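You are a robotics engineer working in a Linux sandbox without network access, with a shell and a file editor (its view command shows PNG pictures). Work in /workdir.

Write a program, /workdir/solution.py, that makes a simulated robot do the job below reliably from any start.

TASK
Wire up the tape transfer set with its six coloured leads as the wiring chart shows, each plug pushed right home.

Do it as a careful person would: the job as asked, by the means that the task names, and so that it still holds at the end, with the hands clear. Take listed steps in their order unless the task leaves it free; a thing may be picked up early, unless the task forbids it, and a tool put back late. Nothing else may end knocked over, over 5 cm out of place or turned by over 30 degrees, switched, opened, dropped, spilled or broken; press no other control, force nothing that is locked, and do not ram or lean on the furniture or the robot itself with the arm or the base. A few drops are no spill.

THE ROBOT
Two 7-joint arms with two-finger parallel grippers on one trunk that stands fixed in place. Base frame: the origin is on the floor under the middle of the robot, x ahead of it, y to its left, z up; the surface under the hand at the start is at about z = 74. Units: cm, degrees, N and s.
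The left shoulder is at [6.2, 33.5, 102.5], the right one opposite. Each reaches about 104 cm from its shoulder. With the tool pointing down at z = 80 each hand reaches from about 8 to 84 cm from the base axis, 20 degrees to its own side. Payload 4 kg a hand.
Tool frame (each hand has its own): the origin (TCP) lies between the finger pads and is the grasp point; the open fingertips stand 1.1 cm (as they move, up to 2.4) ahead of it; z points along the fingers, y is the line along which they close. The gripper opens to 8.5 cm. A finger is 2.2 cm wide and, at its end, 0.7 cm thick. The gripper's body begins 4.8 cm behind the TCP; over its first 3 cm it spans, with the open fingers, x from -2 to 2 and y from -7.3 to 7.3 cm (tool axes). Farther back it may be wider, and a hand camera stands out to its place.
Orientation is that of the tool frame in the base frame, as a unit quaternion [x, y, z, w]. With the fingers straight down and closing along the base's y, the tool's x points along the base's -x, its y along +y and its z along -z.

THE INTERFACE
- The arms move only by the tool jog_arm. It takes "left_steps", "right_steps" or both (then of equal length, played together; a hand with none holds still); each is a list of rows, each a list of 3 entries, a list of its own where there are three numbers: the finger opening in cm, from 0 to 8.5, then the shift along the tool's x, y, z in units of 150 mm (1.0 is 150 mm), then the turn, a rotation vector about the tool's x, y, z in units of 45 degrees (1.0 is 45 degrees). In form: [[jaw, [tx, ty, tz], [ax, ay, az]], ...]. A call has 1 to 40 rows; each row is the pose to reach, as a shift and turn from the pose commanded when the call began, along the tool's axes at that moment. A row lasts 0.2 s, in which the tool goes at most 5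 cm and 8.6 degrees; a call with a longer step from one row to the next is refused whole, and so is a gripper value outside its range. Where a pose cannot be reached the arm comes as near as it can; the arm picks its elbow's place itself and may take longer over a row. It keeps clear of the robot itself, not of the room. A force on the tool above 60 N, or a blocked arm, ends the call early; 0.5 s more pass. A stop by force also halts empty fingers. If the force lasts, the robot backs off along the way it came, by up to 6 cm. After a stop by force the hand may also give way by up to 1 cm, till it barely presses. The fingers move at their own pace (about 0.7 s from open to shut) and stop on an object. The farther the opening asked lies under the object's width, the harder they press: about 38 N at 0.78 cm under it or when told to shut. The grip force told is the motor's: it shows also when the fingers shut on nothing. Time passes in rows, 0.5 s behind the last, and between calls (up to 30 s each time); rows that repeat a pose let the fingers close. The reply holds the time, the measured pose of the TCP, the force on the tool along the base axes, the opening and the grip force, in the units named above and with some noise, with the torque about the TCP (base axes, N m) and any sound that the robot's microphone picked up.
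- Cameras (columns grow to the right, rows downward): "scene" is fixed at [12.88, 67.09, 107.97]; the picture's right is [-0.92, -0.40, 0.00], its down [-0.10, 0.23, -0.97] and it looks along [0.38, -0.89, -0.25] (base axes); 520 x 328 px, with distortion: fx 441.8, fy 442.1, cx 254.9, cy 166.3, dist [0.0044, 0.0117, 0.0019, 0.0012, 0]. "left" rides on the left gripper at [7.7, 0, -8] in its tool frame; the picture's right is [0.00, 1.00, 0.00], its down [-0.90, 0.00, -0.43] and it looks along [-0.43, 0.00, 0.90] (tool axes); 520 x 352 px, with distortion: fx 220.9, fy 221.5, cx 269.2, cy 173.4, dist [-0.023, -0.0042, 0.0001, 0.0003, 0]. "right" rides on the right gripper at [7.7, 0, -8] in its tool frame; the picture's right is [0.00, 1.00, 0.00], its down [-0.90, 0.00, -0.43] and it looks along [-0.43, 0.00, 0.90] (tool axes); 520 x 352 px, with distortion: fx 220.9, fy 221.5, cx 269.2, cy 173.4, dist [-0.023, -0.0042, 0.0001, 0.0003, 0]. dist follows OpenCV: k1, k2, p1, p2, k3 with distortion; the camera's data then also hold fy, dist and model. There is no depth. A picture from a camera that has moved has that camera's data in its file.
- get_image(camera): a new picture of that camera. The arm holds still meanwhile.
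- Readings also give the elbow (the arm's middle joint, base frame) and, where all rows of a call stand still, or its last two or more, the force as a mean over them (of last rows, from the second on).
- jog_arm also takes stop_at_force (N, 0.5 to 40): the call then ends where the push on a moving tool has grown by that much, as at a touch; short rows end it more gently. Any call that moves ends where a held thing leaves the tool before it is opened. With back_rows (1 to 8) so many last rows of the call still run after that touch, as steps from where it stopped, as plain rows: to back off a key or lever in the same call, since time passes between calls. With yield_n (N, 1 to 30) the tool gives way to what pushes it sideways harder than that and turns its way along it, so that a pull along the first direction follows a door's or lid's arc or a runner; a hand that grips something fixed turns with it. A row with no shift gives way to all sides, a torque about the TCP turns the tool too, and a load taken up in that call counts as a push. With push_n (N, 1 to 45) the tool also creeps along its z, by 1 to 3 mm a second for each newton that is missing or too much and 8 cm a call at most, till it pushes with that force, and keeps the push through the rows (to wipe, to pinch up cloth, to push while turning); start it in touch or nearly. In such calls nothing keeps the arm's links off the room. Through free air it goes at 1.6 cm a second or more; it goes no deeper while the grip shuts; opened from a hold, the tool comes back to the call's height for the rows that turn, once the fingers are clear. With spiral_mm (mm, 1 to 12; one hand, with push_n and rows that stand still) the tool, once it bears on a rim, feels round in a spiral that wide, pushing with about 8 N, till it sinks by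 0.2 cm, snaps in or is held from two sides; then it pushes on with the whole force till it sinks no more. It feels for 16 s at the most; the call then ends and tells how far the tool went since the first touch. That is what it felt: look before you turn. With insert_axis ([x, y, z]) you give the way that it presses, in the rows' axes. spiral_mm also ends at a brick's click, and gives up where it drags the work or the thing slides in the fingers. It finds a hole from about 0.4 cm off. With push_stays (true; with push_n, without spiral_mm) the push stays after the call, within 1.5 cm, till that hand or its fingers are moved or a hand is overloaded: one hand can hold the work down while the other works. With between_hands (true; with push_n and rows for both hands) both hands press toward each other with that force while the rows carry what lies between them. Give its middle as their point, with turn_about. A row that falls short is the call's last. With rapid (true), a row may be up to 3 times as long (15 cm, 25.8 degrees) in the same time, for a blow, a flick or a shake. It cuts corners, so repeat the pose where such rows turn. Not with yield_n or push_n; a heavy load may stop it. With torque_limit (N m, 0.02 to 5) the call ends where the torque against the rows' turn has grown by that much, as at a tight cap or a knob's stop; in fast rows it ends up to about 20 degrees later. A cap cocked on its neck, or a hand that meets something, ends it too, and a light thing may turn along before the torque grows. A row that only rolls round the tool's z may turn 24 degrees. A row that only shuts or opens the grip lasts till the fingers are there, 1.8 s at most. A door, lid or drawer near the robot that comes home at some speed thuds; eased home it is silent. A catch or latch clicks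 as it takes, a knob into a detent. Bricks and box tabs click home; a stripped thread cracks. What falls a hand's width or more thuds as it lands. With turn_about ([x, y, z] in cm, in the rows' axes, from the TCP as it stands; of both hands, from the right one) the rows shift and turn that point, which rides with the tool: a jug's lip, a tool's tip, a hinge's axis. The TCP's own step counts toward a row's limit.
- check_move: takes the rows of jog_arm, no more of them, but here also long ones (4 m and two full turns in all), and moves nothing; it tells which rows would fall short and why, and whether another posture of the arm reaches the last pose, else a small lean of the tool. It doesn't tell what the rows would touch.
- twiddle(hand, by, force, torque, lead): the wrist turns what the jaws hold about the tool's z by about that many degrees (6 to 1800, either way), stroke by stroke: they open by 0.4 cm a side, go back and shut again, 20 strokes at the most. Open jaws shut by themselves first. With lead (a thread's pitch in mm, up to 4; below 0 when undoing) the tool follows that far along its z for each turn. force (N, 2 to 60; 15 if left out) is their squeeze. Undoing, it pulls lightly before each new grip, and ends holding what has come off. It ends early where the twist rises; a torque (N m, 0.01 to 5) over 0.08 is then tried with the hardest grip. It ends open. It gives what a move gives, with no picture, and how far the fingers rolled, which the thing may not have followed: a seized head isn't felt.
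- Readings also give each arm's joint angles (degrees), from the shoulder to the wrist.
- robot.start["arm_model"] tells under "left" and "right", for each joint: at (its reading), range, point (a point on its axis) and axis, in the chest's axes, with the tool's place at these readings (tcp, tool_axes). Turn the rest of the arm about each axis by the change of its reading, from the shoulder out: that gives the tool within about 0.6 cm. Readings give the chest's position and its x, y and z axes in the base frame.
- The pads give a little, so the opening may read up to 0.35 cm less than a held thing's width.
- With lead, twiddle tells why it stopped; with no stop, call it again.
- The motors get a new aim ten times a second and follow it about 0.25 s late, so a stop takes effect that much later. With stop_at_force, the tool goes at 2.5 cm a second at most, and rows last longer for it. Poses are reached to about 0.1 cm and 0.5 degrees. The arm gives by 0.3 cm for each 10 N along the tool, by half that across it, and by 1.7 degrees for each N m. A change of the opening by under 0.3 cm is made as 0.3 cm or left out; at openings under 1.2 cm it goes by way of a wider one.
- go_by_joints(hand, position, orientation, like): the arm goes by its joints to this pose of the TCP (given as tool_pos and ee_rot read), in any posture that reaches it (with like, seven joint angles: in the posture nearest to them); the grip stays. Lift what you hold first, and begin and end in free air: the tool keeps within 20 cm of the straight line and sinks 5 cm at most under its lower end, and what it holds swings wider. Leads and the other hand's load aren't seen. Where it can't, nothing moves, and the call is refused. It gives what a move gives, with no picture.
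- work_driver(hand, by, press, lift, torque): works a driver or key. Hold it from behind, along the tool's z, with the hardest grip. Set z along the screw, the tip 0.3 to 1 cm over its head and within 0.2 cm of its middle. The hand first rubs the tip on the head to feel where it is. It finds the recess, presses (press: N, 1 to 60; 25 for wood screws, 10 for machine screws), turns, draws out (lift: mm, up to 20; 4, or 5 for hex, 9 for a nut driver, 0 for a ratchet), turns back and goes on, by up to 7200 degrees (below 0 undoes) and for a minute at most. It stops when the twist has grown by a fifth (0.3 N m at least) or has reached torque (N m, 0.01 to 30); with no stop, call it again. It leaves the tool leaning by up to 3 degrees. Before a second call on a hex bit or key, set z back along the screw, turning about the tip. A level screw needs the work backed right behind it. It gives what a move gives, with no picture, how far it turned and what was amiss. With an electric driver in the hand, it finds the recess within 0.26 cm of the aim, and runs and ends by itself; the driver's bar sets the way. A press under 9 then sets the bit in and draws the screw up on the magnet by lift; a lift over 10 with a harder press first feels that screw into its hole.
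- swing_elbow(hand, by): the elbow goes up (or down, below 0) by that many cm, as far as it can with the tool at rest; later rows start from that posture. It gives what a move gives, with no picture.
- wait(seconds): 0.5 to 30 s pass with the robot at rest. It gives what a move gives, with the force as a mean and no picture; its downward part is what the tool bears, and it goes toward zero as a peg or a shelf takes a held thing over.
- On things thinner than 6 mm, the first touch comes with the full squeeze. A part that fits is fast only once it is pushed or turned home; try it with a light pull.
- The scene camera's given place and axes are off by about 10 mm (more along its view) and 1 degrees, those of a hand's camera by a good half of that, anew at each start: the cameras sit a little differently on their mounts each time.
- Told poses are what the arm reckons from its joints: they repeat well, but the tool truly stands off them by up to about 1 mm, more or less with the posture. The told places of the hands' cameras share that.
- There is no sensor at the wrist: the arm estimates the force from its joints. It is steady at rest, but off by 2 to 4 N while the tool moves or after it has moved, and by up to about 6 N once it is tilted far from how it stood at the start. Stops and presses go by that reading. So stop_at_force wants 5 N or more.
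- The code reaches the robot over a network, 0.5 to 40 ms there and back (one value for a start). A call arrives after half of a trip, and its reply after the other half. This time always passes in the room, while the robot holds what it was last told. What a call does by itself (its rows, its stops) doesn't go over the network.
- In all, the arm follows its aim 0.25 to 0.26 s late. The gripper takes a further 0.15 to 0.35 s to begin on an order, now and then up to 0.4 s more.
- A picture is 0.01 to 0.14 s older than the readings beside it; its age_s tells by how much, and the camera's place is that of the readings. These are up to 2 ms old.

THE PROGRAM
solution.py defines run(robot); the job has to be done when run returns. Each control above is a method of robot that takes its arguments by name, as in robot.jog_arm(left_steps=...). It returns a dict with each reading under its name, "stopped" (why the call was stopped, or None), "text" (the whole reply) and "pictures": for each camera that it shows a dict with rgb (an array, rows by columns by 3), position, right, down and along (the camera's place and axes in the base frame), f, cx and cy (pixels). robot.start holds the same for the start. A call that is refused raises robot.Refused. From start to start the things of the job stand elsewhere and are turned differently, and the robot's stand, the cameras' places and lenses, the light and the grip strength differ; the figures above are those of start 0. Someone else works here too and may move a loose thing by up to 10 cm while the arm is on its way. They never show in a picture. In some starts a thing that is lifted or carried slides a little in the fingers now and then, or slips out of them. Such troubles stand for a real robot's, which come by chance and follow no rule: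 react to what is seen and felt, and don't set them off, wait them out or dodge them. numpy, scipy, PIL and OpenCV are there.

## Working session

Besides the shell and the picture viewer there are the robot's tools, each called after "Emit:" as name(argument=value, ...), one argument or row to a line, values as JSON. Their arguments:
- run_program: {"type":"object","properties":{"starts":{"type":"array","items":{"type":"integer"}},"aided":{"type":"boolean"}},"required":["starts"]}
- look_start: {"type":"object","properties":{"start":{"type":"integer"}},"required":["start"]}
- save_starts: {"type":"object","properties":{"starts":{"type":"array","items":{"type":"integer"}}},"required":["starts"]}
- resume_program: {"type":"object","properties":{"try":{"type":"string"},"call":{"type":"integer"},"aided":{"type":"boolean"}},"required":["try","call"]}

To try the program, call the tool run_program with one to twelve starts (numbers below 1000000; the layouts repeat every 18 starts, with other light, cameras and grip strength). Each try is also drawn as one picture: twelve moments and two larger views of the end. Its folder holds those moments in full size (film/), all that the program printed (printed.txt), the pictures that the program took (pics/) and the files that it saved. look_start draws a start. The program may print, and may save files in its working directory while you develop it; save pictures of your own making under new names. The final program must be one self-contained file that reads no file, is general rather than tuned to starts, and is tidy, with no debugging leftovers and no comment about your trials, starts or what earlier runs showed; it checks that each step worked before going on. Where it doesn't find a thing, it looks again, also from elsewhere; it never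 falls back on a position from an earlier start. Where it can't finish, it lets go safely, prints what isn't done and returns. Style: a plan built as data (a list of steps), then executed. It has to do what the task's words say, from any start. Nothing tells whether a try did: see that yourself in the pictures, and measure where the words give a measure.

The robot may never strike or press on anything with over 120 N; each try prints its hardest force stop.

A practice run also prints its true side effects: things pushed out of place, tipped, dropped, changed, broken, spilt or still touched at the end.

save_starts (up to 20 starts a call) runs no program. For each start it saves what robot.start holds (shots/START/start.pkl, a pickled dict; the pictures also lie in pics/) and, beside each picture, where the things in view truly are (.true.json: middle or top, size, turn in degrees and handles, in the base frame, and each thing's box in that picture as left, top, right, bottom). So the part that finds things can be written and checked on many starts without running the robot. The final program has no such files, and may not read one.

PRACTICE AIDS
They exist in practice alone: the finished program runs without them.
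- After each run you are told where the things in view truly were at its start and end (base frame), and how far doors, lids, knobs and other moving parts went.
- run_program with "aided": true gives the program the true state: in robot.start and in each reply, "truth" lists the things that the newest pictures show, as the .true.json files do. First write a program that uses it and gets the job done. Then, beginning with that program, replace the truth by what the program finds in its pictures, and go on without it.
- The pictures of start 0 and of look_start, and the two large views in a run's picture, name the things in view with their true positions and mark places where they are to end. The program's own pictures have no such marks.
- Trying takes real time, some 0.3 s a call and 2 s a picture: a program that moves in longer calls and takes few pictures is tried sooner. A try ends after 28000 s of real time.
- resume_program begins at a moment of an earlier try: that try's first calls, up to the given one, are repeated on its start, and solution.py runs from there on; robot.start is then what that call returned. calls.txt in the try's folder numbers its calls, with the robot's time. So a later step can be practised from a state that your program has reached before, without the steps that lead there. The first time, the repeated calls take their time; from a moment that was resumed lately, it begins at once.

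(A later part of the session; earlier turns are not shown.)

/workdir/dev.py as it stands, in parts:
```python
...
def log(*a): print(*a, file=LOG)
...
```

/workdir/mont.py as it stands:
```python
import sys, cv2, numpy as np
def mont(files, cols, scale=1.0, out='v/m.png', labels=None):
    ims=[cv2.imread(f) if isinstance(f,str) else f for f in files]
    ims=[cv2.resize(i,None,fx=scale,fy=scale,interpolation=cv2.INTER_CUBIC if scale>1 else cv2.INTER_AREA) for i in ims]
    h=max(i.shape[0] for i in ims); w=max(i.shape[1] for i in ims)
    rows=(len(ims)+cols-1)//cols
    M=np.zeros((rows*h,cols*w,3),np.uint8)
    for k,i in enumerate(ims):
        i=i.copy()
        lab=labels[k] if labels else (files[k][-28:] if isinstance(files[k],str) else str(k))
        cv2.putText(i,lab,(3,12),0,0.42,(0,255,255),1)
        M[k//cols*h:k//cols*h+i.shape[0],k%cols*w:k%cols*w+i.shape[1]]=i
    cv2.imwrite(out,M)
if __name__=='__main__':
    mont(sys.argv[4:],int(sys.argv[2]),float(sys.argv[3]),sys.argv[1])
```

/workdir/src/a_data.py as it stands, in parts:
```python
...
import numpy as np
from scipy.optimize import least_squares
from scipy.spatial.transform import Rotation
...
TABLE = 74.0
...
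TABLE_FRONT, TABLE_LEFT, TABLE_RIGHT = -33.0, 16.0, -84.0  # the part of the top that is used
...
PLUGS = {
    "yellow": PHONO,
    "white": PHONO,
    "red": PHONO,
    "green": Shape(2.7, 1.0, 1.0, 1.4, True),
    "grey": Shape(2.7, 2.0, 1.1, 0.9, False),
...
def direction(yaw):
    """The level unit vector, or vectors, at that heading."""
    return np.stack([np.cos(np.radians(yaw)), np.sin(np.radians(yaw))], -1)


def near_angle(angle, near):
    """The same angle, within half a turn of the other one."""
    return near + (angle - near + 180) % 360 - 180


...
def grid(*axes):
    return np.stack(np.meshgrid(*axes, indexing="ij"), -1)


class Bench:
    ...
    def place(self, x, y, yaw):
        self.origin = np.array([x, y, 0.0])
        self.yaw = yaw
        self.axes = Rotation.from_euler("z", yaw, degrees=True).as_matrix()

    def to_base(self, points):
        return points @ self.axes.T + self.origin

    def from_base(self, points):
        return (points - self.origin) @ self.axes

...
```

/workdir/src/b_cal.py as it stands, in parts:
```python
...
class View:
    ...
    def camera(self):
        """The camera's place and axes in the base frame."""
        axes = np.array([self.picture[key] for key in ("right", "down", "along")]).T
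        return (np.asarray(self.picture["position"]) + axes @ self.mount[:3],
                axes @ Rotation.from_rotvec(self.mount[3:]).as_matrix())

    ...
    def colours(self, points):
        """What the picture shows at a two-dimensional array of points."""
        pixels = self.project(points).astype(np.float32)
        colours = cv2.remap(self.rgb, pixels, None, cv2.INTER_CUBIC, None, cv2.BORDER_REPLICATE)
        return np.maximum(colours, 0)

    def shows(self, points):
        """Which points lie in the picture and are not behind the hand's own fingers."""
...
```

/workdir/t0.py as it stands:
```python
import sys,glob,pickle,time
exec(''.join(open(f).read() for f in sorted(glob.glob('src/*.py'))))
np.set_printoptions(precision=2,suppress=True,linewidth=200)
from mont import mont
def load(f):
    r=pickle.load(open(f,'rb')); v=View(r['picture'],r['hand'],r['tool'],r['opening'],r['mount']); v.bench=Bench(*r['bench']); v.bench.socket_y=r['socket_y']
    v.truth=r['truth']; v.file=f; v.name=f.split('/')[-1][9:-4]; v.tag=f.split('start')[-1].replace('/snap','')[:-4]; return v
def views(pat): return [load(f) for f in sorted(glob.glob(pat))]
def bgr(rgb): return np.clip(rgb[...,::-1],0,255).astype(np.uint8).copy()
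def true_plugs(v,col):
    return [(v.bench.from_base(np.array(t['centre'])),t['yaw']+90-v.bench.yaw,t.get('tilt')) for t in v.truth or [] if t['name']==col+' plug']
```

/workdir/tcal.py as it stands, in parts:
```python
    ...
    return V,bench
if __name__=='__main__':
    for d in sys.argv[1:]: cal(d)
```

```bash
cd /workdir && cat > src/c_leads.py <<'EOF'


# ---------------------------------------------------------------- leads on the table

Plug = namedtuple("Plug", "colour place yaw score")  # place: the middle of its body, (x, y)
HUES = {"blue": 0.0, "green": 90.0, "yellow": 141.0, "red": 223.0}
CELL = 0.1


def along(place, yaw, offsets):
    """The points at (ahead, leftward) offsets from each of the places with their headings."""
    ahead, left = direction(yaw)[..., None, :], direction(yaw + 90)[..., None, :]
    return place[..., None, :] + offsets[..., :1] * ahead + offsets[..., 1:] * left


def patch(back, front, inner, outer):
    """Offsets that cover a strip on either side of a line."""
    across = np.linspace(inner, outer, 2 + int((outer - inner) / 0.15))
    return grid(np.linspace(back, front, 2 + int((front - back) / 0.25)),
                np.r_[across, -across]).reshape(-1, 2)


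def disc(diameter):
    return cv2.getStructuringElement(cv2.MORPH_ELLIPSE, (int(diameter / CELL) | 1,) * 2)


class TableMap:
    """A picture laid flat on the table. `levels` tell, from 0 to 1, where each lead shows."""

    CORNER = np.array([TABLE_FRONT - 3, TABLE_RIGHT - 2])

    def __init__(self, view, bench):
        self.eye = bench.from_base(view.camera()[0])
        self.points = grid(np.arange(self.CORNER[0], 0.8, CELL),
                           np.arange(self.CORNER[1], TABLE_LEFT + 2, CELL), [TABLE + 0.5])[:, :, 0]
        in_base = bench.to_base(self.points)
        way = self.points - self.eye
        self.seen = view.shows(in_base) & (np.hypot(way[..., 0], way[..., 1]) < -1.3 * way[..., 2])
        rgb = cv2.GaussianBlur(view.colours(in_base), (0, 0), 0.7) + 8
        red, green, blue = np.moveaxis(np.log(rgb), -1, 0)
        chroma = (blue - red) + 1j * (2 * green - red - blue)
        chroma -= np.median(chroma.real[self.seen]) + 1j * np.median(chroma.imag[self.seen])
        hue, strength = np.degrees(np.angle(chroma)), np.abs(chroma) * self.seen
        nearest = np.argmin([np.abs(near_angle(hue - own, 0)) for own in HUES.values()], 0)
        levels = {colour: (strength - 0.25) / 0.6 * (nearest == k) for k, colour in enumerate(HUES)}
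        plain = self.seen & (cv2.dilate((strength > 0.55).astype(np.uint8), disc(0.7)) == 0)
        light = np.minimum(rgb.mean(-1), 255)
        around = cv2.medianBlur(light.astype(np.uint8), 41) + 1.0
        bluish = cv2.GaussianBlur(chroma.real * plain, (0, 0), 1.0)
        levels["grey"] = (bluish - 0.02) / 0.08 * plain
        levels["white"] = (np.log(light / around) - 0.05) / 0.12 * plain * np.clip(2 - 20 * bluish, 0, 1)
        self.levels = {colour: np.clip(level, 0, 1).astype(np.float32) for colour, level in levels.items()}

    def at(self, layer, points):
        """A layer's values at any array of places."""
        cells = (points - self.CORNER) / CELL
        return map_coordinates(layer.astype(np.float32, copy=False), np.moveaxis(cells, -1, 0), order=1)

    def likeness(self, colour, places, yaws):
        """How much the outline at each place and heading is that of a plug with its cord."""
        shape = PLUGS[colour]
        slant = (places - self.eye[:2]) / (self.eye[2] - TABLE - 0.5)
        ahead, aside = (np.abs((slant * direction(yaws + turn)).sum(-1)) for turn in (0, 90))
        long = shape.length / 2 + 0.4 * shape.height * ahead
        wide = (np.hypot(1, aside) * shape.width if shape.round else shape.width + aside * shape.height) / 2
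        half = np.stack([long, wide], -1)[..., None, :]

        def mean(shares, extra=(0.0, 0.0)):
            shares = np.array(shares, float).reshape(-1, 2)
            offsets = shares * half + np.sign(shares) * extra
            return self.at(self.levels[colour], along(places, yaws, offsets)).mean(-1)

        flanks = grid([-0.8, -0.4, 0, 0.4, 0.8], [-1, 1])
        front, shoulders = grid([1], [-0.5, 0, 0.5]), [(-1, 0.95), (-1, -0.95)]
        tail = mean([(-1.3, 0), (-1.7, 0), (-2.1, 0)]) - mean([(2.1, 0), (2.6, 0)])
        return (0.5 * (mean(flanks, (0, -0.2)) - mean(flanks, (0, 0.2)))
                + 0.15 * (mean(front, (-0.2, 0)) - mean(front, (0.2, 0)))
                + 0.15 * (mean([(-1, 0.6), (-1, -0.6)], (-0.2, 0)) - mean(shoulders, (0.35, 0)))
                + 0.2 * tail)

    def plugs(self, colour):
        """What looks like a plug of that colour, the best first."""
        core = cv2.blur(self.levels[colour], (7, 7))[::2, ::2]
        places = self.points[::2, ::2, :2][core > 0.62]
        if not len(places):
            return []
        yaws = np.arange(0, 360, 10.0)
        scores = np.array([self.likeness(colour, places, np.full(len(places), yaw)) for yaw in yaws])
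        found = []
        while len(found) < 5 and scores.max() > 0.3:
            turn, index = np.unravel_index(scores.argmax(), scores.shape)
            found.append(self.refined(colour, places[index], yaws[turn]))
            scores[:, np.linalg.norm(places - places[index], axis=1) < 2.2] = 0
        return sorted(found, key=lambda plug: -plug.score)

    def refined(self, colour, place, yaw):
        """The middle of the best fits around a first guess."""
        steps = np.linspace(-1, 1, 11)
        tries = np.r_[place, yaw] + grid(0.45 * steps, 0.45 * steps, 12 * steps).reshape(-1, 3)
        scores = self.likeness(colour, tries[:, :2], tries[:, 2])
        best = np.average(tries, 0, np.maximum(scores - 0.92 * scores.max(), 0) + 1e-9)
        return Plug(colour, best[:2], near_angle(best[2], 0), scores.max())

    def cord(self, plug, length=24.0, step=0.6):
        """Follows the cord from the plug's boot: its places, and its headings toward the plug."""
        start = plug.place - 2.3 * direction(plug.yaw)
        paths, totals = np.array([[np.r_[start, plug.yaw]]]), np.zeros(1)
        bends = np.arange(-16, 17, 4.0)
        for _ in range(int(length / step)):
            yaws = paths[:, -1, 2:] + bends
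            places = paths[:, -1, None, :2] - step * direction(yaws)
            shown = self.at(self.levels[plug.colour], along(places, yaws, patch(0, 0, 0, 0.15))).mean(-1)
            gains = (totals[:, None] + shown - 0.35 * (bends / 16) ** 2).ravel()
            ends = np.dstack([places, yaws]).reshape(-1, 3)
            order = np.argsort(-gains)
            distinct = np.unique(np.round(ends[order] / [0.15, 0.15, 6]), axis=0, return_index=True)[1]
            keep = order[np.sort(distinct)[:150]]
            paths = np.concatenate([paths[keep // len(bends)], ends[keep, None]], 1)
            totals = gains[keep]
        return paths[0, 1:, :2], paths[0, 1:, 2]
EOF
sed -i 's/^from scipy.optimize import least_squares/from scipy.ndimage import map_coordinates\nfrom scipy.optimize import least_squares/' src/a_data.py
cat > tfind.py <<'EOF'
from t0 import *
from multiprocessing import Pool
def one(f):
    v=load(f); t=time.time(); m=TableMap(v,v.bench); out=[]
    for col in PLUGS:
        if v.name!='out' and not v.name.endswith(col): continue
        if col=='blue' and not true_plugs(v,col): 
            out+=[(v.name.split('_')[0],col,'?',p.score,0,0,0,v.tag,p.place) for p in m.plugs(col)]; continue
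        F=m.plugs(col); T=true_plugs(v,col); used=set()
        for c,yaw,_ in T:
            near=[k for k,p in enumerate(F) if np.linalg.norm(p.place-c[:2])<1.5]; used|=set(near)
            if m.at(m.seen,along(c[:2],yaw,patch(-3,2.5,0,1.3))).min()<.5: continue
            if near:
                p=F[near[0]]; e=p.place-c[:2]; out.append((v.name.split('_')[0],col,'hit',p.score,e@direction(yaw),e@direction(yaw+90),near_angle(p.yaw-yaw,0),v.tag,c[:2]))
            else: out.append((v.name.split('_')[0],col,'miss',0,0,0,0,v.tag,c[:2]))
        out+=[(v.name.split('_')[0],col,'false',p.score,0,0,0,v.tag,p.place) for k,p in enumerate(F) if k not in used]
    return out
if __name__=='__main__':
    cv2.setNumThreads(1)
    fs=[f for pat in sys.argv[1:] for f in sorted(glob.glob(pat)) if 'start24' not in f and f.split('/')[-1][9:12] in('out','clo','pre')]
    t=time.time(); R=sum(Pool(2).map(one,fs),[]); print(len(fs),time.time()-t)
    for kind in('out','close','pre'):
      for col in PLUGS:
        H=np.array([r[3:7] for r in R if r[:3]==(kind,col,'hit')]); Fa=sorted([r[3] for r in R if r[:3]==(kind,col,'false')])[::-1]
        if len(H): print(kind,col,len(H),'score',np.percentile(H[:,0],[0,10,50]),'mean',H[:,1:].mean(0),'sd',H[:,1:].std(0),'max',abs(H[:,1:]).max(0),'false',np.array(Fa[:3]))
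    for r in R:
        if r[2]=='miss' or r[2]=='hit' and (r[3]<.55 or abs(r[6])>10) or r[2]=='false' and r[3]>.52: print(r[1:3],np.array(r[3:7]),r[7],r[8])
    print(np.sort([r[3] for r in R if r[2]=='?']))
EOF
python tfind.py 'runs/012_*/snap*'
```

```text
203 32.63391184806824
out yellow 51 score [0.64 0.68 0.89] mean [-0.11 -0.    0.58] sd [0.36 0.11 2.31] max [1.44 0.28 8.41] false [0.74 0.67 0.64]
out white 27 score [0.79 0.88 0.99] mean [ 0.07 -0.02  0.21] sd [0.09 0.12 0.99] max [0.26 0.36 1.87] false [0.84 0.8  0.79]
out red 51 score [0.78 0.94 0.98] mean [0.04 0.   0.31] sd [0.11 0.08 1.03] max [0.27 0.19 3.83] false [0.67 0.65 0.65]
out green 36 score [0.81 0.89 0.95] mean [-0.22  0.    0.12] sd [0.14 0.09 0.63] max [0.51 0.24 1.28] false [0.68 0.68 0.67]
out grey 35 score [0.61 0.66 0.83] mean [ 0.12 -0.03 -0.68] sd [0.19 0.14 2.21] max [0.6  0.45 8.15] false [0.75 0.72 0.69]
out blue 1 score [0.96 0.96 0.96] mean [0.25 0.19 1.96] sd [0. 0. 0.] max [0.25 0.19 1.96] false [0.99 0.95 0.57]
close yellow 22 score [0.69 0.87 0.96] mean [0.03 0.01 0.25] sd [0.25 0.09 1.13] max [1.04 0.29 3.84] false [0.66 0.65 0.65]
close white 22 score [0.93 0.98 1.  ] mean [0.05 0.   0.4 ] sd [0.06 0.1  1.29] max [0.19 0.2  4.08] false [0.81 0.77 0.76]
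close red 22 score [0.92 0.97 0.99] mean [0.07 0.   0.07] sd [0.08 0.09 0.52] max [0.18 0.18 1.45] false [0.66 0.66 0.66]
close green 22 score [0.9  0.93 0.95] mean [-0.14  0.01  0.11] sd [0.06 0.1  0.56] max [0.28 0.24 1.1 ] false [0.71 0.7  0.69]
close grey 22 score [0.77 0.87 0.95] mean [ 0.08 -0.02 -0.03] sd [0.09 0.12 0.89] max [0.25 0.43 2.01] false [0.69 0.57 0.56]
pre yellow 9 score [0.96 0.97 0.98] mean [ 0.11 -0.01 -0.26] sd [0.15 0.12 0.5 ] max [0.26 0.29 1.24] false [0.63 0.62 0.62]
pre white 21 score [0.84 0.85 0.98] mean [ 0.15 -0.03  0.05] sd [0.12 0.13 1.43] max [0.4  0.29 2.53] false [0.79 0.76 0.71]
pre green 10 score [0.96 0.97 0.98] mean [-0.2  -0.03 -0.32] sd [0.1  0.06 0.31] max [0.33 0.14 0.98] false [0.69 0.68 0.68]
pre grey 8 score [0.85 0.87 0.95] mean [0.13 0.06 0.41] sd [0.11 0.1  1.3 ] max [0.31 0.21 2.29] false [0.58 0.57 0.57]
('yellow', 'false') [0.6 0.  0.  0. ] 19_014_out [-15.23  10.14]
('yellow', 'false') [0.59 0.   0.   0.  ] 19_014_out [-11.36 -33.61]
('yellow', 'false') [0.54 0.   0.   0.  ] 19_014_out [-14.79   6.62]
('white', 'false') [0.78 0.   0.   0.  ] 19_014_out [ -3.66 -14.68]
('white', 'false') [0.66 0.   0.   0.  ] 19_014_out [-26.74   0.06]
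('white', 'false') [0.66 0.   0.   0.  ] 19_014_out [ -4.34 -28.89]
('red', 'false') [0.63 0.   0.   0.  ] 19_014_out [-16.85  -0.53]
('red', 'false') [0.62 0.   0.   0.  ] 19_014_out [-13.58 -44.4 ]
('red', 'false') [0.52 0.   0.   0.  ] 19_014_out [-16.96  -3.33]
('green', 'false') [0.66 0.   0.   0.  ] 19_014_out [-24.51 -14.3 ]
('green', 'false') [0.56 0.   0.   0.  ] 19_014_out [-25.34 -25.96]
('green', 'false') [0.54 0.   0.   0.  ] 19_014_out [-24.84 -32.84]
('green', 'false') [0.53 0.   0.   0.  ] 19_014_out [-24.36 -21.28]
('yellow', 'false') [0.74 0.   0.   0.  ] 19_015_out [-11.38 -34.03]
('yellow', 'false') [0.6 0.  0.  0. ] 19_015_out [-15.23  10.16]
('yellow', 'false') [0.54 0.   0.   0.  ] 19_015_out [-14.82   6.61]
('yellow', 'false') [0.53 0.   0.   0.  ] 19_015_out [-13.95   1.13]
('white', 'false') [0.84 0.   0.   0.  ] 19_015_out [ -3.85 -14.47]
('white', 'false') [0.7 0.  0.  0. ] 19_015_out [ -4.33 -28.59]
('white', 'false') [0.62 0.   0.   0.  ] 19_015_out [ -4.18 -20.54]
('white', 'false') [0.59 0.   0.   0.  ] 19_015_out [ -4.17 -31.33]
('white', 'false') [0.55 0.   0.   0.  ] 19_015_out [ -4.07 -24.69]
('red', 'false') [0.62 0.   0.   0.  ] 19_015_out [-17.09  -0.56]
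('red', 'false') [0.55 0.   0.   0.  ] 19_015_out [-14.68 -15.5 ]
('red', 'false') [0.55 0.   0.   0.  ] 19_015_out [-15.04 -11.06]
('red', 'false') [0.53 0.   0.   0.  ] 19_015_out [-16.98  -3.57]
('yellow', 'false') [0.63 0.   0.   0.  ] 19_016_close_yellow [-15.24  10.47]
('yellow', 'false') [0.55 0.   0.   0.  ] 19_016_close_yellow [-14.31  -1.12]
('yellow', 'false') [0.53 0.   0.   0.  ] 19_016_close_yellow [-14.01   1.07]
('yellow', 'false') [0.52 0.   0.   0.  ] 19_016_close_yellow [-15.39   7.99]
('yellow', 'false') [0.63 0.   0.   0.  ] 19_017_pre_yellow [-15.44  10.31]
('yellow', 'false') [0.56 0.   0.   0.  ] 19_017_pre_yellow [-15.03   4.25]
('yellow', 'false') [0.55 0.   0.   0.  ] 19_017_pre_yellow [-14.75   6.19]
('white', 'false') [0.67 0.   0.   0.  ] 19_018_close_white [-26.75   0.12]
('white', 'false') [0.66 0.   0.   0.  ] 19_019_pre_white [-26.77   0.11]
('white', 'false') [0.54 0.   0.   0.  ] 19_019_pre_white [-15.71  -5.91]
('white', 'false') [0.54 0.   0.   0.  ] 19_019_pre_white [-32.67   5.71]
('red', 'false') [0.62 0.   0.   0.  ] 19_020_close_red [-17.1   -0.56]
('red', 'false') [0.55 0.   0.   0.  ] 19_020_close_red [-15.12 -10.86]
('red', 'false') [0.53 0.   0.   0.  ] 19_020_close_red [-16.54  -4.02]
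('green', 'false') [0.65 0.   0.   0.  ] 19_021_close_green [-24.41 -14.55]
('green', 'false') [0.57 0.   0.   0.  ] 19_021_close_green [-24.64 -35.92]
('green', 'false') [0.56 0.   0.   0.  ] 19_021_close_green [-25.35 -25.76]
('green', 'false') [0.53 0.   0.   0.  ] 19_021_close_green [-24.45 -19.02]
('grey', 'false') [0.54 0.   0.   0.  ] 19_022_close_grey [ -4.54 -13.19]
('grey', 'false') [0.56 0.   0.   0.  ] 19_023_pre_grey [ -5.27 -13.05]
('yellow', 'false') [0.57 0.   0.   0.  ] 19_024_out [-11.61 -33.56]
('white', 'false') [0.76 0.   0.   0.  ] 19_024_out [ -3.63 -14.95]
('white', 'false') [0.69 0.   0.   0.  ] 19_024_out [ -0.88 -34.73]
('white', 'false') [0.64 0.   0.   0.  ] 19_024_out [ -4.38 -30.11]
('white', 'false') [0.57 0.   0.   0.  ] 19_024_out [ -3.83 -19.22]
('red', 'false') [0.63 0.   0.   0.  ] 19_024_out [-13.69 -44.71]
('red', 'false') [0.56 0.   0.   0.  ] 19_024_out [-14.71 -15.59]
('green', 'false') [0.62 0.   0.   0.  ] 19_024_out [-24.3  -15.12]
('green', 'false') [0.62 0.   0.   0.  ] 19_024_out [-25.42 -57.45]
('green', 'false') [0.54 0.   0.   0.  ] 19_024_out [-25.19 -25.79]
('yellow', 'false') [0.59 0.   0.   0.  ] 19_025_out [-11.57 -33.47]
('yellow', 'false') [0.57 0.   0.   0.  ] 19_025_out [-12.4  -20.54]
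('yellow', 'false') [0.54 0.   0.   0.  ] 19_025_out [-11.68 -23.38]
('white', 'false') [0.8 0.  0.  0. ] 19_025_out [ -3.87 -19.19]
('white', 'false') [0.68 0.   0.   0.  ] 19_025_out [ -0.86 -34.76]
('white', 'false') [0.65 0.   0.   0.  ] 19_025_out [-15.69 -46.58]
('white', 'false') [0.63 0.   0.   0.  ] 19_025_out [ -4.35 -29.93]
('red', 'false') [0.64 0.   0.   0.  ] 19_025_out [-13.68 -44.72]
('red', 'false') [0.53 0.   0.   0.  ] 19_025_out [-14.12 -42.16]
('green', 'false') [0.56 0.   0.   0.  ] 19_025_out [-24.6  -23.92]
('green', 'false') [0.55 0.   0.   0.  ] 19_025_out [-24.08 -34.9 ]
('green', 'false') [0.54 0.   0.   0.  ] 19_025_out [-24.06 -37.21]
('green', 'false') [0.54 0.   0.   0.  ] 19_025_out [-24.76 -32.83]
('green', 'false') [0.53 0.   0.   0.  ] 19_025_out [-24.55 -39.48]
('yellow', 'false') [0.62 0.   0.   0.  ] 19_026_close_yellow [-13.3 -13.9]
('yellow', 'false') [0.62 0.   0.   0.  ] 19_026_close_yellow [-11.56 -33.84]
('yellow', 'false') [0.54 0.   0.   0.  ] 19_026_close_yellow [-11.51 -25.23]
('yellow', 'false') [0.53 0.   0.   0.  ] 19_026_close_yellow [-11.91 -22.32]
('white', 'false') [0.81 0.   0.   0.  ] 19_027_close_white [ -4.07 -21.4 ]
('white', 'false') [0.64 0.   0.   0.  ] 19_027_close_white [ -4.38 -28.35]
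('white', 'false') [0.6 0.  0.  0. ] 19_027_close_white [ -4.04 -34.08]
('white', 'false') [0.59 0.   0.   0.  ] 19_027_close_white [-15.58 -46.83]
('white', 'false') [0.61 0.   0.   0.  ] 19_028_pre_white [ -4.07 -35.32]
('white', 'false') [0.6 0.  0.  0. ] 19_028_pre_white [ -4.55 -30.47]
('white', 'false') [0.57 0.   0.   0.  ] 19_028_pre_white [ -4.11 -32.77]
('red', 'false') [0.66 0.   0.   0.  ] 19_029_close_red [-13.65 -44.81]
('red', 'false') [0.53 0.   0.   0.  ] 19_029_close_red [-13.87 -40.01]
('red', 'false') [0.53 0.   0.   0.  ] 19_029_close_red [-14.04 -42.32]
('red', 'false') [0.52 0.   0.   0.  ] 19_029_close_red [-13.95 -34.02]
('green', 'false') [0.68 0.   0.   0.  ] 19_030_close_green [-25.66 -58.48]
('green', 'false') [0.61 0.   0.   0.  ] 19_030_close_green [-24.64 -38.63]
('green', 'false') [0.53 0.   0.   0.  ] 19_030_close_green [-25.53 -50.6 ]
('yellow', 'false') [0.62 0.   0.   0.  ] 20_014_out [-2.42 -0.99]
('yellow', 'false') [0.6 0.  0.  0. ] 20_014_out [-2.2  -4.77]
('yellow', 'false') [0.59 0.   0.   0.  ] 20_014_out [-2.21 -7.27]
('white', 'false') [0.68 0.   0.   0.  ] 20_014_out [-22.48  -0.66]
('red', 'false') [0.62 0.   0.   0.  ] 20_014_out [-7.81  4.14]
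('red', 'false') [0.61 0.   0.   0.  ] 20_014_out [ -9.69 -39.88]
('green', 'false') [0.66 0.   0.   0.  ] 20_014_out [-16.06   3.91]
('green', 'false') [0.62 0.   0.   0.  ] 20_014_out [-17.02 -40.12]
('grey', 'false') [0.65 0.   0.   0.  ] 20_014_out [ -0.46 -11.09]
('grey', 'false') [0.56 0.   0.   0.  ] 20_014_out [ -1.01 -16.18]
('grey', 'false') [0.52 0.   0.   0.  ] 20_014_out [ -0.33 -13.6 ]
('yellow', 'false') [0.67 0.   0.   0.  ] 20_015_out [-1.97  1.65]
('yellow', 'false') [0.56 0.   0.   0.  ] 20_015_out [-2.48 -8.27]
('yellow', 'false') [0.53 0.   0.   0.  ] 20_015_out [ -2.8  -16.62]
('white', 'false') [0.65 0.   0.   0.  ] 20_015_out [-15.6   -7.48]
('white', 'false') [0.65 0.   0.   0.  ] 20_015_out [-22.33  -0.97]
('red', 'false') [0.62 0.   0.   0.  ] 20_015_out [-7.77  4.13]
('green', 'false') [0.68 0.   0.   0.  ] 20_015_out [-16.16   4.08]
('green', 'false') [0.53 0.   0.   0.  ] 20_015_out [-15.94  -1.76]
('green', 'false') [0.52 0.   0.   0.  ] 20_015_out [-16.86  -6.71]
('grey', 'false') [0.69 0.   0.   0.  ] 20_015_out [ -0.55 -15.07]
('grey', 'false') [0.56 0.   0.   0.  ] 20_015_out [ -0.24 -11.92]
('yellow', 'false') [0.62 0.   0.   0.  ] 20_016_close_yellow [-2.07 -6.18]
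('yellow', 'false') [0.61 0.   0.   0.  ] 20_016_close_yellow [-1.9   1.49]
('yellow', 'false') [0.55 0.   0.   0.  ] 20_016_close_yellow [-2.27 -1.1 ]
('yellow', 'false') [0.54 0.   0.   0.  ] 20_016_close_yellow [-2.62 -3.98]
('white', 'false') [0.65 0.   0.   0.  ] 20_017_close_white [-22.64  -0.77]
('white', 'false') [0.64 0.   0.   0.  ] 20_018_pre_white [-22.14  -0.79]
('red', 'false') [0.63 0.   0.   0.  ] 20_019_close_red [-7.82  4.06]
('red', 'false') [0.57 0.   0.   0.  ] 20_019_close_red [ -9.33 -18.5 ]
('green', 'false') [0.68 0.   0.   0.  ] 20_020_close_green [-16.17   4.08]
('green', 'false') [0.53 0.   0.   0.  ] 20_020_close_green [-16.06  -0.79]
('grey', 'false') [0.69 0.   0.   0.  ] 20_021_close_grey [ -0.39 -13.21]
('yellow', 'false') [0.57 0.   0.   0.  ] 20_022_out [ -7.19 -42.33]
('yellow', 'false') [0.56 0.   0.   0.  ] 20_022_out [-2.53 -6.8 ]
('white', 'false') [0.67 0.   0.   0.  ] 20_022_out [-25.72 -45.16]
('red', 'false') [0.58 0.   0.   0.  ] 20_022_out [ -9.64 -40.06]
('green', 'false') [0.63 0.   0.   0.  ] 20_022_out [-17.04 -40.22]
('grey', 'false') [0.75 0.   0.   0.  ] 20_022_out [ -0.57 -15.99]
('grey', 'false') [0.72 0.   0.   0.  ] 20_022_out [ -0.49 -14.34]
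('grey', 'false') [0.59 0.   0.   0.  ] 20_022_out [ -0.47 -10.23]
('yellow', 'false') [0.6 0.  0.  0. ] 20_023_out [ -7.07 -41.88]
('yellow', 'false') [0.53 0.   0.   0.  ] 20_023_out [ -5.78 -37.96]
('red', 'false') [0.61 0.   0.   0.  ] 20_023_out [ -9.59 -40.02]
('green', 'false') [0.64 0.   0.   0.  ] 20_023_out [-17.   -40.25]
('green', 'false') [0.61 0.   0.   0.  ] 20_023_out [-16.24 -20.55]
('green', 'false') [0.52 0.   0.   0.  ] 20_023_out [-16.81 -33.37]
('grey', 'false') [0.54 0.   0.   0.  ] 20_023_out [ -1.15 -18.54]
('yellow', 'false') [0.62 0.   0.   0.  ] 20_024_close_yellow [ -7.19 -42.54]
('yellow', 'false') [0.6 0.  0.  0. ] 20_024_close_yellow [ -3.83 -20.47]
('yellow', 'false') [0.54 0.   0.   0.  ] 20_024_close_yellow [ -6.58 -38.87]
('yellow', 'false') [0.53 0.   0.   0.  ] 20_024_close_yellow [ -5.36 -36.64]
('white', 'false') [0.67 0.   0.   0.  ] 20_025_close_white [-25.63 -45.28]
('white', 'false') [0.76 0.   0.   0.  ] 20_026_pre_white [-34.91 -36.31]
('white', 'false') [0.64 0.   0.   0.  ] 20_026_pre_white [-35.09 -48.32]
('white', 'false') [0.63 0.   0.   0.  ] 20_026_pre_white [-25.63 -45.46]
('white', 'false') [0.59 0.   0.   0.  ] 20_026_pre_white [-34.69 -44.42]
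('red', 'false') [0.63 0.   0.   0.  ] 20_027_close_red [ -9.59 -40.19]
('red', 'false') [0.54 0.   0.   0.  ] 20_027_close_red [ -9.49 -19.89]
('green', 'false') [0.66 0.   0.   0.  ] 20_028_close_green [-17.   -40.41]
('green', 'false') [0.58 0.   0.   0.  ] 20_028_close_green [-16.2  -18.85]
('green', 'false') [0.53 0.   0.   0.  ] 20_028_close_green [-17.2  -30.49]
('green', 'false') [0.65 0.   0.   0.  ] 20_029_pre_green [-16.92 -40.56]
('green', 'false') [0.59 0.   0.   0.  ] 20_029_pre_green [-16.98 -32.73]
('green', 'false') [0.54 0.   0.   0.  ] 20_029_pre_green [-16.76 -36.2 ]
('yellow', 'false') [0.58 0.   0.   0.  ] 21_015_out [ -9.04 -40.78]
('yellow', 'false') [0.53 0.   0.   0.  ] 21_015_out [-4.46  1.77]
('white', 'false') [0.66 0.   0.   0.  ] 21_015_out [-25.68   2.72]
('white', 'false') [0.54 0.   0.   0.  ] 21_015_out [-30.1  -41.73]
('red', 'false') [0.62 0.   0.   0.  ] 21_015_out [-17.89   2.1 ]
('red', 'false') [0.59 0.   0.   0.  ] 21_015_out [-20.55 -41.75]
('red', 'false') [0.54 0.   0.   0.  ] 21_015_out [-16.72 -11.84]
('green', 'false') [0.66 0.   0.   0.  ] 21_015_out [-23.33 -16.91]
('green', 'false') [0.55 0.   0.   0.  ] 21_015_out [-20.04 -31.91]
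('yellow', 'false') [0.56 0.   0.   0.  ] 21_016_out [-4.48  1.98]
('yellow', 'false') [0.53 0.   0.   0.  ] 21_016_out [-5.06 -0.72]
('white', 'false') [0.64 0.   0.   0.  ] 21_016_out [ -3.74 -19.53]
('white', 'false') [0.55 0.   0.   0.  ] 21_016_out [-0.87 -9.54]
('red', 'false') [0.65 0.   0.   0.  ] 21_016_out [-17.89   2.32]
('red', 'false') [0.62 0.   0.   0.  ] 21_016_out [-18.77 -31.13]
('red', 'false') [0.54 0.   0.   0.  ] 21_016_out [-16.88 -12.37]
('red', 'false') [0.52 0.   0.   0.  ] 21_016_out [-16.75  -9.5 ]
('green', 'false') [0.63 0.   0.   0.  ] 21_016_out [-23.11 -17.15]
('green', 'false') [0.61 0.   0.   0.  ] 21_016_out [-20.17 -31.22]
('green', 'false') [0.55 0.   0.   0.  ] 21_016_out [-21.81 -28.78]
('green', 'false') [0.54 0.   0.   0.  ] 21_016_out [-22.13 -22.82]
('yellow', 'false') [0.6 0.  0.  0. ] 21_017_close_yellow [-4.    2.83]
('yellow', 'false') [0.54 0.   0.   0.  ] 21_017_close_yellow [-4.96  0.35]
('yellow', 'false') [0.52 0.   0.   0.  ] 21_017_close_yellow [ -6.29 -11.14]
('white', 'false') [0.66 0.   0.   0.  ] 21_018_close_white [-26.01   2.68]
('white', 'false') [0.66 0.   0.   0.  ] 21_019_pre_white [-25.81   2.72]
('red', 'false') [0.64 0.   0.   0.  ] 21_020_close_red [-17.87   2.3 ]
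('red', 'false') [0.54 0.   0.   0.  ] 21_020_close_red [-18.13  -1.27]
('red', 'false') [0.53 0.   0.   0.  ] 21_020_close_red [-16.87  -9.99]
('green', 'false') [0.7 0.  0.  0. ] 21_021_close_green [-23.42 -16.73]
('green', 'false') [0.55 0.   0.   0.  ] 21_021_close_green [-22.42 -26.6 ]
('green', 'false') [0.54 0.   0.   0.  ] 21_021_close_green [-23.08 -19.65]
('green', 'false') [0.53 0.   0.   0.  ] 21_021_close_green [-22.3  -24.23]
('yellow', 'false') [0.57 0.   0.   0.  ] 21_023_out [ -9.29 -40.88]
< truncated lines 204-699 >
...37]
('red', 'false') [0.56 0.   0.   0.  ] 31_025_out [-17.98 -22.21]
('red', 'false') [0.53 0.   0.   0.  ] 31_025_out [-18.48 -40.79]
('green', 'false') [0.67 0.   0.   0.  ] 31_025_out [-22.35 -58.26]
('green', 'false') [0.61 0.   0.   0.  ] 31_025_out [-24.21 -23.71]
('green', 'false') [0.54 0.   0.   0.  ] 31_025_out [-23.34 -32.4 ]
('green', 'false') [0.53 0.   0.   0.  ] 31_025_out [-22.56 -40.4 ]
('yellow', 'false') [0.63 0.   0.   0.  ] 31_026_close_yellow [ -6.3  -40.49]
('yellow', 'false') [0.55 0.   0.   0.  ] 31_026_close_yellow [ -8.   -37.09]
('yellow', 'false') [0.53 0.   0.   0.  ] 31_026_close_yellow [ -9.72 -23.36]
('yellow', 'false') [0.53 0.   0.   0.  ] 31_026_close_yellow [ -9.85 -27.27]
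('white', 'false') [0.65 0.   0.   0.  ] 31_027_close_white [-21.27 -44.08]
('white', 'false') [0.52 0.   0.   0.  ] 31_027_close_white [-22.55 -30.84]
('white', 'false') [0.52 0.   0.   0.  ] 31_027_close_white [-22.05 -36.6 ]
('white', 'false') [0.65 0.   0.   0.  ] 31_028_pre_white [-21.17 -43.87]
('white', 'false') [0.64 0.   0.   0.  ] 31_028_pre_white [-33.29 -45.58]
('white', 'false') [0.62 0.   0.   0.  ] 31_028_pre_white [-33.6  -48.05]
('red', 'false') [0.64 0.   0.   0.  ] 31_029_close_red [-18.24 -43.41]
('red', 'false') [0.54 0.   0.   0.  ] 31_029_close_red [-18.49 -40.56]
('red', 'false') [0.53 0.   0.   0.  ] 31_029_close_red [-17.64 -30.21]
('green', 'false') [0.68 0.   0.   0.  ] 31_030_close_green [-22.34 -58.31]
('green', 'false') [0.54 0.   0.   0.  ] 31_030_close_green [-23.62 -44.03]
('green', 'false') [0.54 0.   0.   0.  ] 31_030_close_green [-22.23 -54.76]
('green', 'false') [0.54 0.   0.   0.  ] 31_030_close_green [-22.43 -52.62]
('green', 'false') [0.68 0.   0.   0.  ] 31_031_pre_green [-22.16 -58.08]
('green', 'false') [0.61 0.   0.   0.  ] 31_031_pre_green [-22.56 -51.23]
('green', 'false') [0.54 0.   0.   0.  ] 31_031_pre_green [-22.12 -54.83]
('grey', 'false') [0.56 0.   0.   0.  ] 31_033_pre_grey [ -9.61 -49.11]
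('yellow', 'false') [0.6 0.  0.  0. ] 32_015_out [-8.39  4.25]
('yellow', 'false') [0.59 0.   0.   0.  ] 32_015_out [-10.78 -39.18]
('white', 'false') [0.69 0.   0.   0.  ] 32_015_out [-15.37  -8.99]
('white', 'false') [0.59 0.   0.   0.  ] 32_015_out [ -4.23 -20.3 ]
('white', 'false') [0.58 0.   0.   0.  ] 32_015_out [-4.72 -4.66]
('red', 'false') [0.61 0.   0.   0.  ] 32_015_out [-16.06   7.1 ]
('red', 'false') [0.6 0.  0.  0. ] 32_015_out [-18.59 -36.79]
('green', 'false') [0.64 0.   0.   0.  ] 32_015_out [-17.46  -3.78]
('green', 'false') [0.62 0.   0.   0.  ] 32_015_out [-12.33 -46.69]
('green', 'false') [0.61 0.   0.   0.  ] 32_015_out [-16.44 -11.15]
('yellow', 'false') [0.6 0.  0.  0. ] 32_016_out [-8.41  4.45]
('yellow', 'false') [0.53 0.   0.   0.  ] 32_016_out [-9.09 -8.52]
('yellow', 'false') [0.52 0.   0.   0.  ] 32_016_out [-8.58  1.23]
('white', 'false') [0.79 0.   0.   0.  ] 32_016_out [-4.81 -4.66]
('white', 'false') [0.69 0.   0.   0.  ] 32_016_out [-15.34  -8.92]
('white', 'false') [0.6 0.  0.  0. ] 32_016_out [ -4.62 -14.04]
('white', 'false') [0.6 0.  0.  0. ] 32_016_out [ -4.37 -20.17]
('red', 'false') [0.63 0.   0.   0.  ] 32_016_out [-16.06   7.19]
('red', 'false') [0.57 0.   0.   0.  ] 32_016_out [-16.41  -6.47]
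('red', 'false') [0.56 0.   0.   0.  ] 32_016_out [-18.3  -32.21]
('red', 'false') [0.52 0.   0.   0.  ] 32_016_out [-16.48  -0.09]
('green', 'false') [0.64 0.   0.   0.  ] 32_016_out [-17.49  -4.3 ]
('green', 'false') [0.57 0.   0.   0.  ] 32_016_out [-17.29  -7.34]
('green', 'false') [0.57 0.   0.   0.  ] 32_016_out [-16.54  -9.96]
('green', 'false') [0.55 0.   0.   0.  ] 32_016_out [-16.63 -13.05]
('yellow', 'false') [0.64 0.   0.   0.  ] 32_017_close_yellow [-8.49  4.64]
('yellow', 'false') [0.59 0.   0.   0.  ] 32_017_close_yellow [ -9.58 -17.68]
('yellow', 'false') [0.53 0.   0.   0.  ] 32_017_close_yellow [-8.76  2.06]
('yellow', 'false') [0.62 0.   0.   0.  ] 32_018_pre_yellow [-8.45  4.39]
('yellow', 'false') [0.61 0.   0.   0.  ] 32_018_pre_yellow [-8.6  -2.45]
('yellow', 'false') [0.54 0.   0.   0.  ] 32_018_pre_yellow [-8.74  1.95]
('white', 'false') [0.66 0.   0.   0.  ] 32_019_close_white [-22.99   4.51]
('white', 'false') [0.58 0.   0.   0.  ] 32_019_close_white [-15.7   -6.85]
('white', 'false') [0.55 0.   0.   0.  ] 32_019_close_white [-15.49  -9.05]
('white', 'false') [0.68 0.   0.   0.  ] 32_020_pre_white [-34.41  10.37]
('white', 'false') [0.64 0.   0.   0.  ] 32_020_pre_white [-23.01   4.48]
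('white', 'false') [0.64 0.   0.   0.  ] 32_020_pre_white [-33.89   5.93]
('white', 'false') [0.55 0.   0.   0.  ] 32_020_pre_white [-33.88   3.09]
('red', 'false') [0.63 0.   0.   0.  ] 32_021_close_red [-16.24   7.01]
('red', 'false') [0.55 0.   0.   0.  ] 32_021_close_red [-16.39  -5.8 ]
('red', 'false') [0.53 0.   0.   0.  ] 32_021_close_red [-15.88   4.52]
('green', 'false') [0.6 0.  0.  0. ] 32_022_close_green [-17.45  -4.32]
('green', 'false') [0.57 0.   0.   0.  ] 32_022_close_green [-17.28  -7.2 ]
('green', 'false') [0.55 0.   0.   0.  ] 32_022_close_green [-16.39 -10.77]
('green', 'false') [0.55 0.   0.   0.  ] 32_022_close_green [-16.63 -13.2 ]
('grey', 'false') [0.55 0.   0.   0.  ] 32_023_close_grey [ -0.47 -12.44]
('grey', 'false') [0.55 0.   0.   0.  ] 32_023_close_grey [-5.87 -3.77]
('grey', 'false') [0.52 0.   0.   0.  ] 32_023_close_grey [  0.88 -25.84]
('grey', 'false') [0.54 0.   0.   0.  ] 32_024_pre_grey [-6.65 -3.7 ]
('yellow', 'false') [0.6 0.  0.  0. ] 32_025_out [-10.45 -39.18]
('yellow', 'false') [0.57 0.   0.   0.  ] 32_025_out [-10.44 -36.82]
('white', 'false') [0.56 0.   0.   0.  ] 32_025_out [ -3.38 -26.3 ]
('white', 'false') [0.54 0.   0.   0.  ] 32_025_out [-4.31 -7.4 ]
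('white', 'false') [0.53 0.   0.   0.  ] 32_025_out [ -4.41 -16.28]
('white', 'false') [0.53 0.   0.   0.  ] 32_025_out [ -1.52 -34.87]
('red', 'false') [0.6 0.  0.  0. ] 32_025_out [-18.76 -36.79]
('red', 'false') [0.53 0.   0.   0.  ] 32_025_out [-18.61 -16.86]
('green', 'false') [0.67 0.   0.   0.  ] 32_025_out [-12.26 -47.09]
('green', 'false') [0.67 0.   0.   0.  ] 32_025_out [-16.42 -11.29]
('green', 'false') [0.54 0.   0.   0.  ] 32_025_out [-16.41 -13.68]
('green', 'false') [0.52 0.   0.   0.  ] 32_025_out [-10.93 -28.09]
('grey', 'false') [0.53 0.   0.   0.  ] 32_025_out [ -3.67 -48.36]
('yellow', 'false') [0.62 0.   0.   0.  ] 32_026_out [-10.48 -39.62]
('yellow', 'false') [0.58 0.   0.   0.  ] 32_026_out [-10.13 -21.57]
('white', 'false') [0.76 0.   0.   0.  ] 32_026_out [ -4.29 -19.67]
('white', 'false') [0.62 0.   0.   0.  ] 32_026_out [ -2.14 -52.15]
('white', 'false') [0.58 0.   0.   0.  ] 32_026_out [ -3.83 -24.01]
('white', 'false') [0.54 0.   0.   0.  ] 32_026_out [ -1.07 -34.79]
('white', 'false') [0.53 0.   0.   0.  ] 32_026_out [ -3.34 -26.74]
('red', 'false') [0.61 0.   0.   0.  ] 32_026_out [-18.78 -36.68]
('red', 'false') [0.54 0.   0.   0.  ] 32_026_out [-17.46 -29.26]
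('green', 'false') [0.68 0.   0.   0.  ] 32_026_out [-12.29 -47.05]
('green', 'false') [0.61 0.   0.   0.  ] 32_026_out [-11.25 -38.93]
('green', 'false') [0.56 0.   0.   0.  ] 32_026_out [-11.07 -27.8 ]
('green', 'false') [0.56 0.   0.   0.  ] 32_026_out [-11.56 -44.51]
('yellow', 'false') [0.64 0.   0.   0.  ] 32_027_close_yellow [-10.68 -39.7 ]
('yellow', 'false') [0.54 0.   0.   0.  ] 32_027_close_yellow [ -9.5  -31.24]
('yellow', 'false') [0.54 0.   0.   0.  ] 32_027_close_yellow [-10.66 -35.73]
('yellow', 'false') [0.53 0.   0.   0.  ] 32_027_close_yellow [ -9.51 -23.65]
('white', 'false') [0.67 0.   0.   0.  ] 32_028_close_white [-26.2  -39.91]
('white', 'false') [0.53 0.   0.   0.  ] 32_028_close_white [-25.76 -32.05]
('white', 'false') [0.67 0.   0.   0.  ] 32_029_pre_white [-26.01 -39.77]
('red', 'false') [0.64 0.   0.   0.  ] 32_030_close_red [-18.61 -37.12]
('red', 'false') [0.59 0.   0.   0.  ] 32_030_close_red [-18.2  -17.96]
('red', 'false') [0.53 0.   0.   0.  ] 32_030_close_red [-18.89 -33.43]
('red', 'false') [0.53 0.   0.   0.  ] 32_030_close_red [-17.99 -26.28]
('green', 'false') [0.66 0.   0.   0.  ] 32_031_close_green [-11.16 -27.86]
('green', 'false') [0.64 0.   0.   0.  ] 32_031_close_green [-12.06 -46.43]
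('green', 'false') [0.56 0.   0.   0.  ] 32_031_close_green [-11.59 -44.02]
('green', 'false') [0.54 0.   0.   0.  ] 32_031_close_green [-11.63 -33.29]
('green', 'false') [0.68 0.   0.   0.  ] 32_032_pre_green [-12.19 -46.81]
('green', 'false') [0.56 0.   0.   0.  ] 32_032_pre_green [-11.38 -43.49]
('green', 'false') [0.55 0.   0.   0.  ] 32_032_pre_green [-11.45 -40.65]
('grey', 'false') [0.56 0.   0.   0.  ] 32_033_close_grey [ -2.74 -48.32]
('yellow', 'false') [0.61 0.   0.   0.  ] 33_014_out [-14.65   9.6 ]
('yellow', 'false') [0.6 0.  0.  0. ] 33_014_out [-10.89 -33.55]
('yellow', 'false') [0.52 0.   0.   0.  ] 33_014_out [-15.32   5.83]
('white', 'false') [0.69 0.   0.   0.  ] 33_014_out [ -3.99 -22.75]
('white', 'false') [0.62 0.   0.   0.  ] 33_014_out [ -4.24 -20.79]
('white', 'false') [0.57 0.   0.   0.  ] 33_014_out [ -3.88 -25.07]
('white', 'false') [0.54 0.   0.   0.  ] 33_014_out [ -4.17 -27.84]
('red', 'false') [0.61 0.   0.   0.  ] 33_014_out [-17.83 -33.16]
('red', 'false') [0.61 0.   0.   0.  ] 33_014_out [-7.34  9.56]
('green', 'false') [0.58 0.   0.   0.  ] 33_014_out [-24.99 -40.48]
('green', 'false') [0.55 0.   0.   0.  ] 33_014_out [-27.11 -17.74]
('green', 'false') [0.53 0.   0.   0.  ] 33_014_out [-29.19 -11.1 ]
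('grey', 'false') [0.53 0.   0.   0.  ] 33_014_out [  1.   -12.86]
('yellow', 'false') [0.64 0.   0.   0.  ] 33_015_out [-10.8  -32.64]
('yellow', 'false') [0.61 0.   0.   0.  ] 33_015_out [-14.75   9.73]
('yellow', 'false') [0.52 0.   0.   0.  ] 33_015_out [-15.66   5.13]
('white', 'false') [0.67 0.   0.   0.  ] 33_015_out [ -4.19 -21.36]
('white', 'false') [0.63 0.   0.   0.  ] 33_015_out [ -3.91 -23.23]
('white', 'false') [0.58 0.   0.   0.  ] 33_015_out [ -4.29 -29.21]
('white', 'false') [0.55 0.   0.   0.  ] 33_015_out [ -4.22 -26.89]
('white', 'false') [0.55 0.   0.   0.  ] 33_015_out [-0.78 -9.3 ]
('red', 'false') [0.62 0.   0.   0.  ] 33_015_out [-7.53  9.57]
('red', 'false') [0.56 0.   0.   0.  ] 33_015_out [-13.91 -13.04]
('grey', 'false') [0.52 0.   0.   0.  ] 33_015_out [  1.04 -12.32]
('yellow', 'false') [0.65 0.   0.   0.  ] 33_016_close_yellow [-14.46   9.91]
('yellow', 'false') [0.55 0.   0.   0.  ] 33_016_close_yellow [-15.94  -1.05]
('yellow', 'false') [0.54 0.   0.   0.  ] 33_016_close_yellow [-15.94   1.85]
('yellow', 'false') [0.53 0.   0.   0.  ] 33_016_close_yellow [-15.29   6.53]
('yellow', 'false') [0.62 0.   0.   0.  ] 33_017_pre_yellow [-14.24   9.93]
('yellow', 'false') [0.57 0.   0.   0.  ] 33_017_pre_yellow [-15.3    3.91]
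('yellow', 'false') [0.54 0.   0.   0.  ] 33_017_pre_yellow [-15.04   6.48]
('white', 'false') [0.63 0.   0.   0.  ] 33_018_close_white [-28.12  -8.49]
('white', 'false') [0.7 0.  0.  0. ] 33_019_pre_white [-27.96  -8.14]
('white', 'false') [0.58 0.   0.   0.  ] 33_019_pre_white [-34.8  -13.14]
('white', 'false') [0.57 0.   0.   0.  ] 33_019_pre_white [-35.08  -4.12]
('white', 'false') [0.54 0.   0.   0.  ] 33_019_pre_white [-34.69  -6.45]
('red', 'false') [0.66 0.   0.   0.  ] 33_020_close_red [-7.13  9.89]
('red', 'false') [0.58 0.   0.   0.  ] 33_020_close_red [-12.   -9.2]
('red', 'false') [0.53 0.   0.   0.  ] 33_020_close_red [-11.45  -6.19]
('green', 'false') [0.65 0.   0.   0.  ] 33_021_close_green [-30.39   2.58]
('green', 'false') [0.56 0.   0.   0.  ] 33_021_close_green [-29.37  -3.88]
('green', 'false') [0.54 0.   0.   0.  ] 33_021_close_green [-29.84  -8.99]
('green', 'false') [0.53 0.   0.   0.  ] 33_021_close_green [-30.01  -0.6 ]
('grey', 'false') [0.52 0.   0.   0.  ] 33_022_close_grey [ -3.96 -12.83]
('yellow', 'false') [0.58 0.   0.   0.  ] 33_023_out [-10.76 -33.54]
('yellow', 'false') [0.52 0.   0.   0.  ] 33_023_out [-14.5  -10.03]
('white', 'false') [0.64 0.   0.   0.  ] 33_023_out [ -3.96 -22.67]
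('white', 'false') [0.62 0.   0.   0.  ] 33_023_out [ -4.19 -28.7 ]
('white', 'false') [0.6 0.  0.  0. ] 33_023_out [ -3.26 -35.71]
('red', 'false') [0.62 0.   0.   0.  ] 33_023_out [-17.64 -33.22]
('red', 'false') [0.53 0.   0.   0.  ] 33_023_out [-14.81 -17.21]
('red', 'false') [0.53 0.   0.   0.  ] 33_023_out [-14.25 -14.76]
('green', 'false') [0.64 0.   0.   0.  ] 33_023_out [-24.75 -41.3 ]
('green', 'false') [0.53 0.   0.   0.  ] 33_023_out [-24.93 -38.37]
('grey', 'false') [0.55 0.   0.   0.  ] 33_023_out [ -2.81 -12.74]
('yellow', 'false') [0.58 0.   0.   0.  ] 33_024_out [-10.85 -33.45]
('yellow', 'false') [0.54 0.   0.   0.  ] 33_024_out [-11.42 -21.73]
('yellow', 'false') [0.53 0.   0.   0.  ] 33_024_out [-10.26 -29.82]
('white', 'false') [0.74 0.   0.   0.  ] 33_024_out [ -3.85 -23.72]
('white', 'false') [0.73 0.   0.   0.  ] 33_024_out [ -4.08 -30.  ]
('white', 'false') [0.65 0.   0.   0.  ] 33_024_out [ -3.59 -35.54]
('white', 'false') [0.62 0.   0.   0.  ] 33_024_out [ -4.09 -32.42]
('red', 'false') [0.61 0.   0.   0.  ] 33_024_out [-17.67 -33.11]
('blue', 'false') [0.56 0.   0.   0.  ] 33_024_out [ -1.79 -41.66]
('yellow', 'false') [0.63 0.   0.   0.  ] 33_025_close_yellow [-10.85 -33.88]
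('yellow', 'false') [0.57 0.   0.   0.  ] 33_025_close_yellow [-13.34 -16.47]
('yellow', 'false') [0.52 0.   0.   0.  ] 33_025_close_yellow [-11.07 -31.4 ]
('yellow', 'false') [0.52 0.   0.   0.  ] 33_025_close_yellow [-11.1  -20.62]
('white', 'false') [0.77 0.   0.   0.  ] 33_026_close_white [ -4.08 -32.55]
('white', 'false') [0.76 0.   0.   0.  ] 33_026_close_white [ -3.81 -34.94]
('white', 'false') [0.66 0.   0.   0.  ] 33_026_close_white [-16.72 -51.56]
('white', 'false') [0.66 0.   0.   0.  ] 33_027_pre_white [-16.58 -51.62]
('red', 'false') [0.64 0.   0.   0.  ] 33_028_close_red [-17.48 -33.51]
('red', 'false') [0.59 0.   0.   0.  ] 33_028_close_red [-13.21 -13.14]
('red', 'false') [0.54 0.   0.   0.  ] 33_028_close_red [-14.89 -17.1 ]
('red', 'false') [0.52 0.   0.   0.  ] 33_028_close_red [-14.56 -19.59]
('green', 'false') [0.65 0.   0.   0.  ] 33_029_close_green [-24.77 -41.22]
('green', 'false') [0.54 0.   0.   0.  ] 33_029_close_green [-25.58 -34.4 ]
('green', 'false') [0.53 0.   0.   0.  ] 33_029_close_green [-24.96 -38.6 ]
('green', 'false') [0.67 0.   0.   0.  ] 33_030_pre_green [-24.77 -41.41]
('green', 'false') [0.62 0.   0.   0.  ] 33_030_pre_green [-25.46 -35.04]
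('green', 'false') [0.54 0.   0.   0.  ] 33_030_pre_green [-25.02 -37.99]
[0.31 0.34 0.34 0.35 0.37 0.4  0.4  0.42 0.45 0.47 0.49 0.5  0.51 0.52 0.52 0.52 0.52 0.52 0.53 0.53 0.54 0.54 0.54 0.54 0.54 0.54 0.54 0.54 0.54 0.55 0.55 0.55 0.55 0.55 0.56 0.56 0.56 0.56 0.56
 0.57 0.57 0.57 0.57 0.57 0.57 0.58 0.58 0.58 0.59 0.59 0.59 0.6  0.61 0.61 0.62 0.62 0.62 0.63 0.73 0.79 0.8  0.81 0.85 0.87 0.89 0.9  0.92 0.92 0.92 0.93 0.94 0.94 0.95 0.95 0.95 0.96 0.96 0.96
 0.97 0.97 0.97 0.97 0.97 0.97 0.97 0.97 0.98 0.98 0.98 0.98 0.98 0.98 0.99 0.99 0.99 0.99 0.99 0.99 0.99 0.99 0.99 0.99 1.   1.   1.  ]
```

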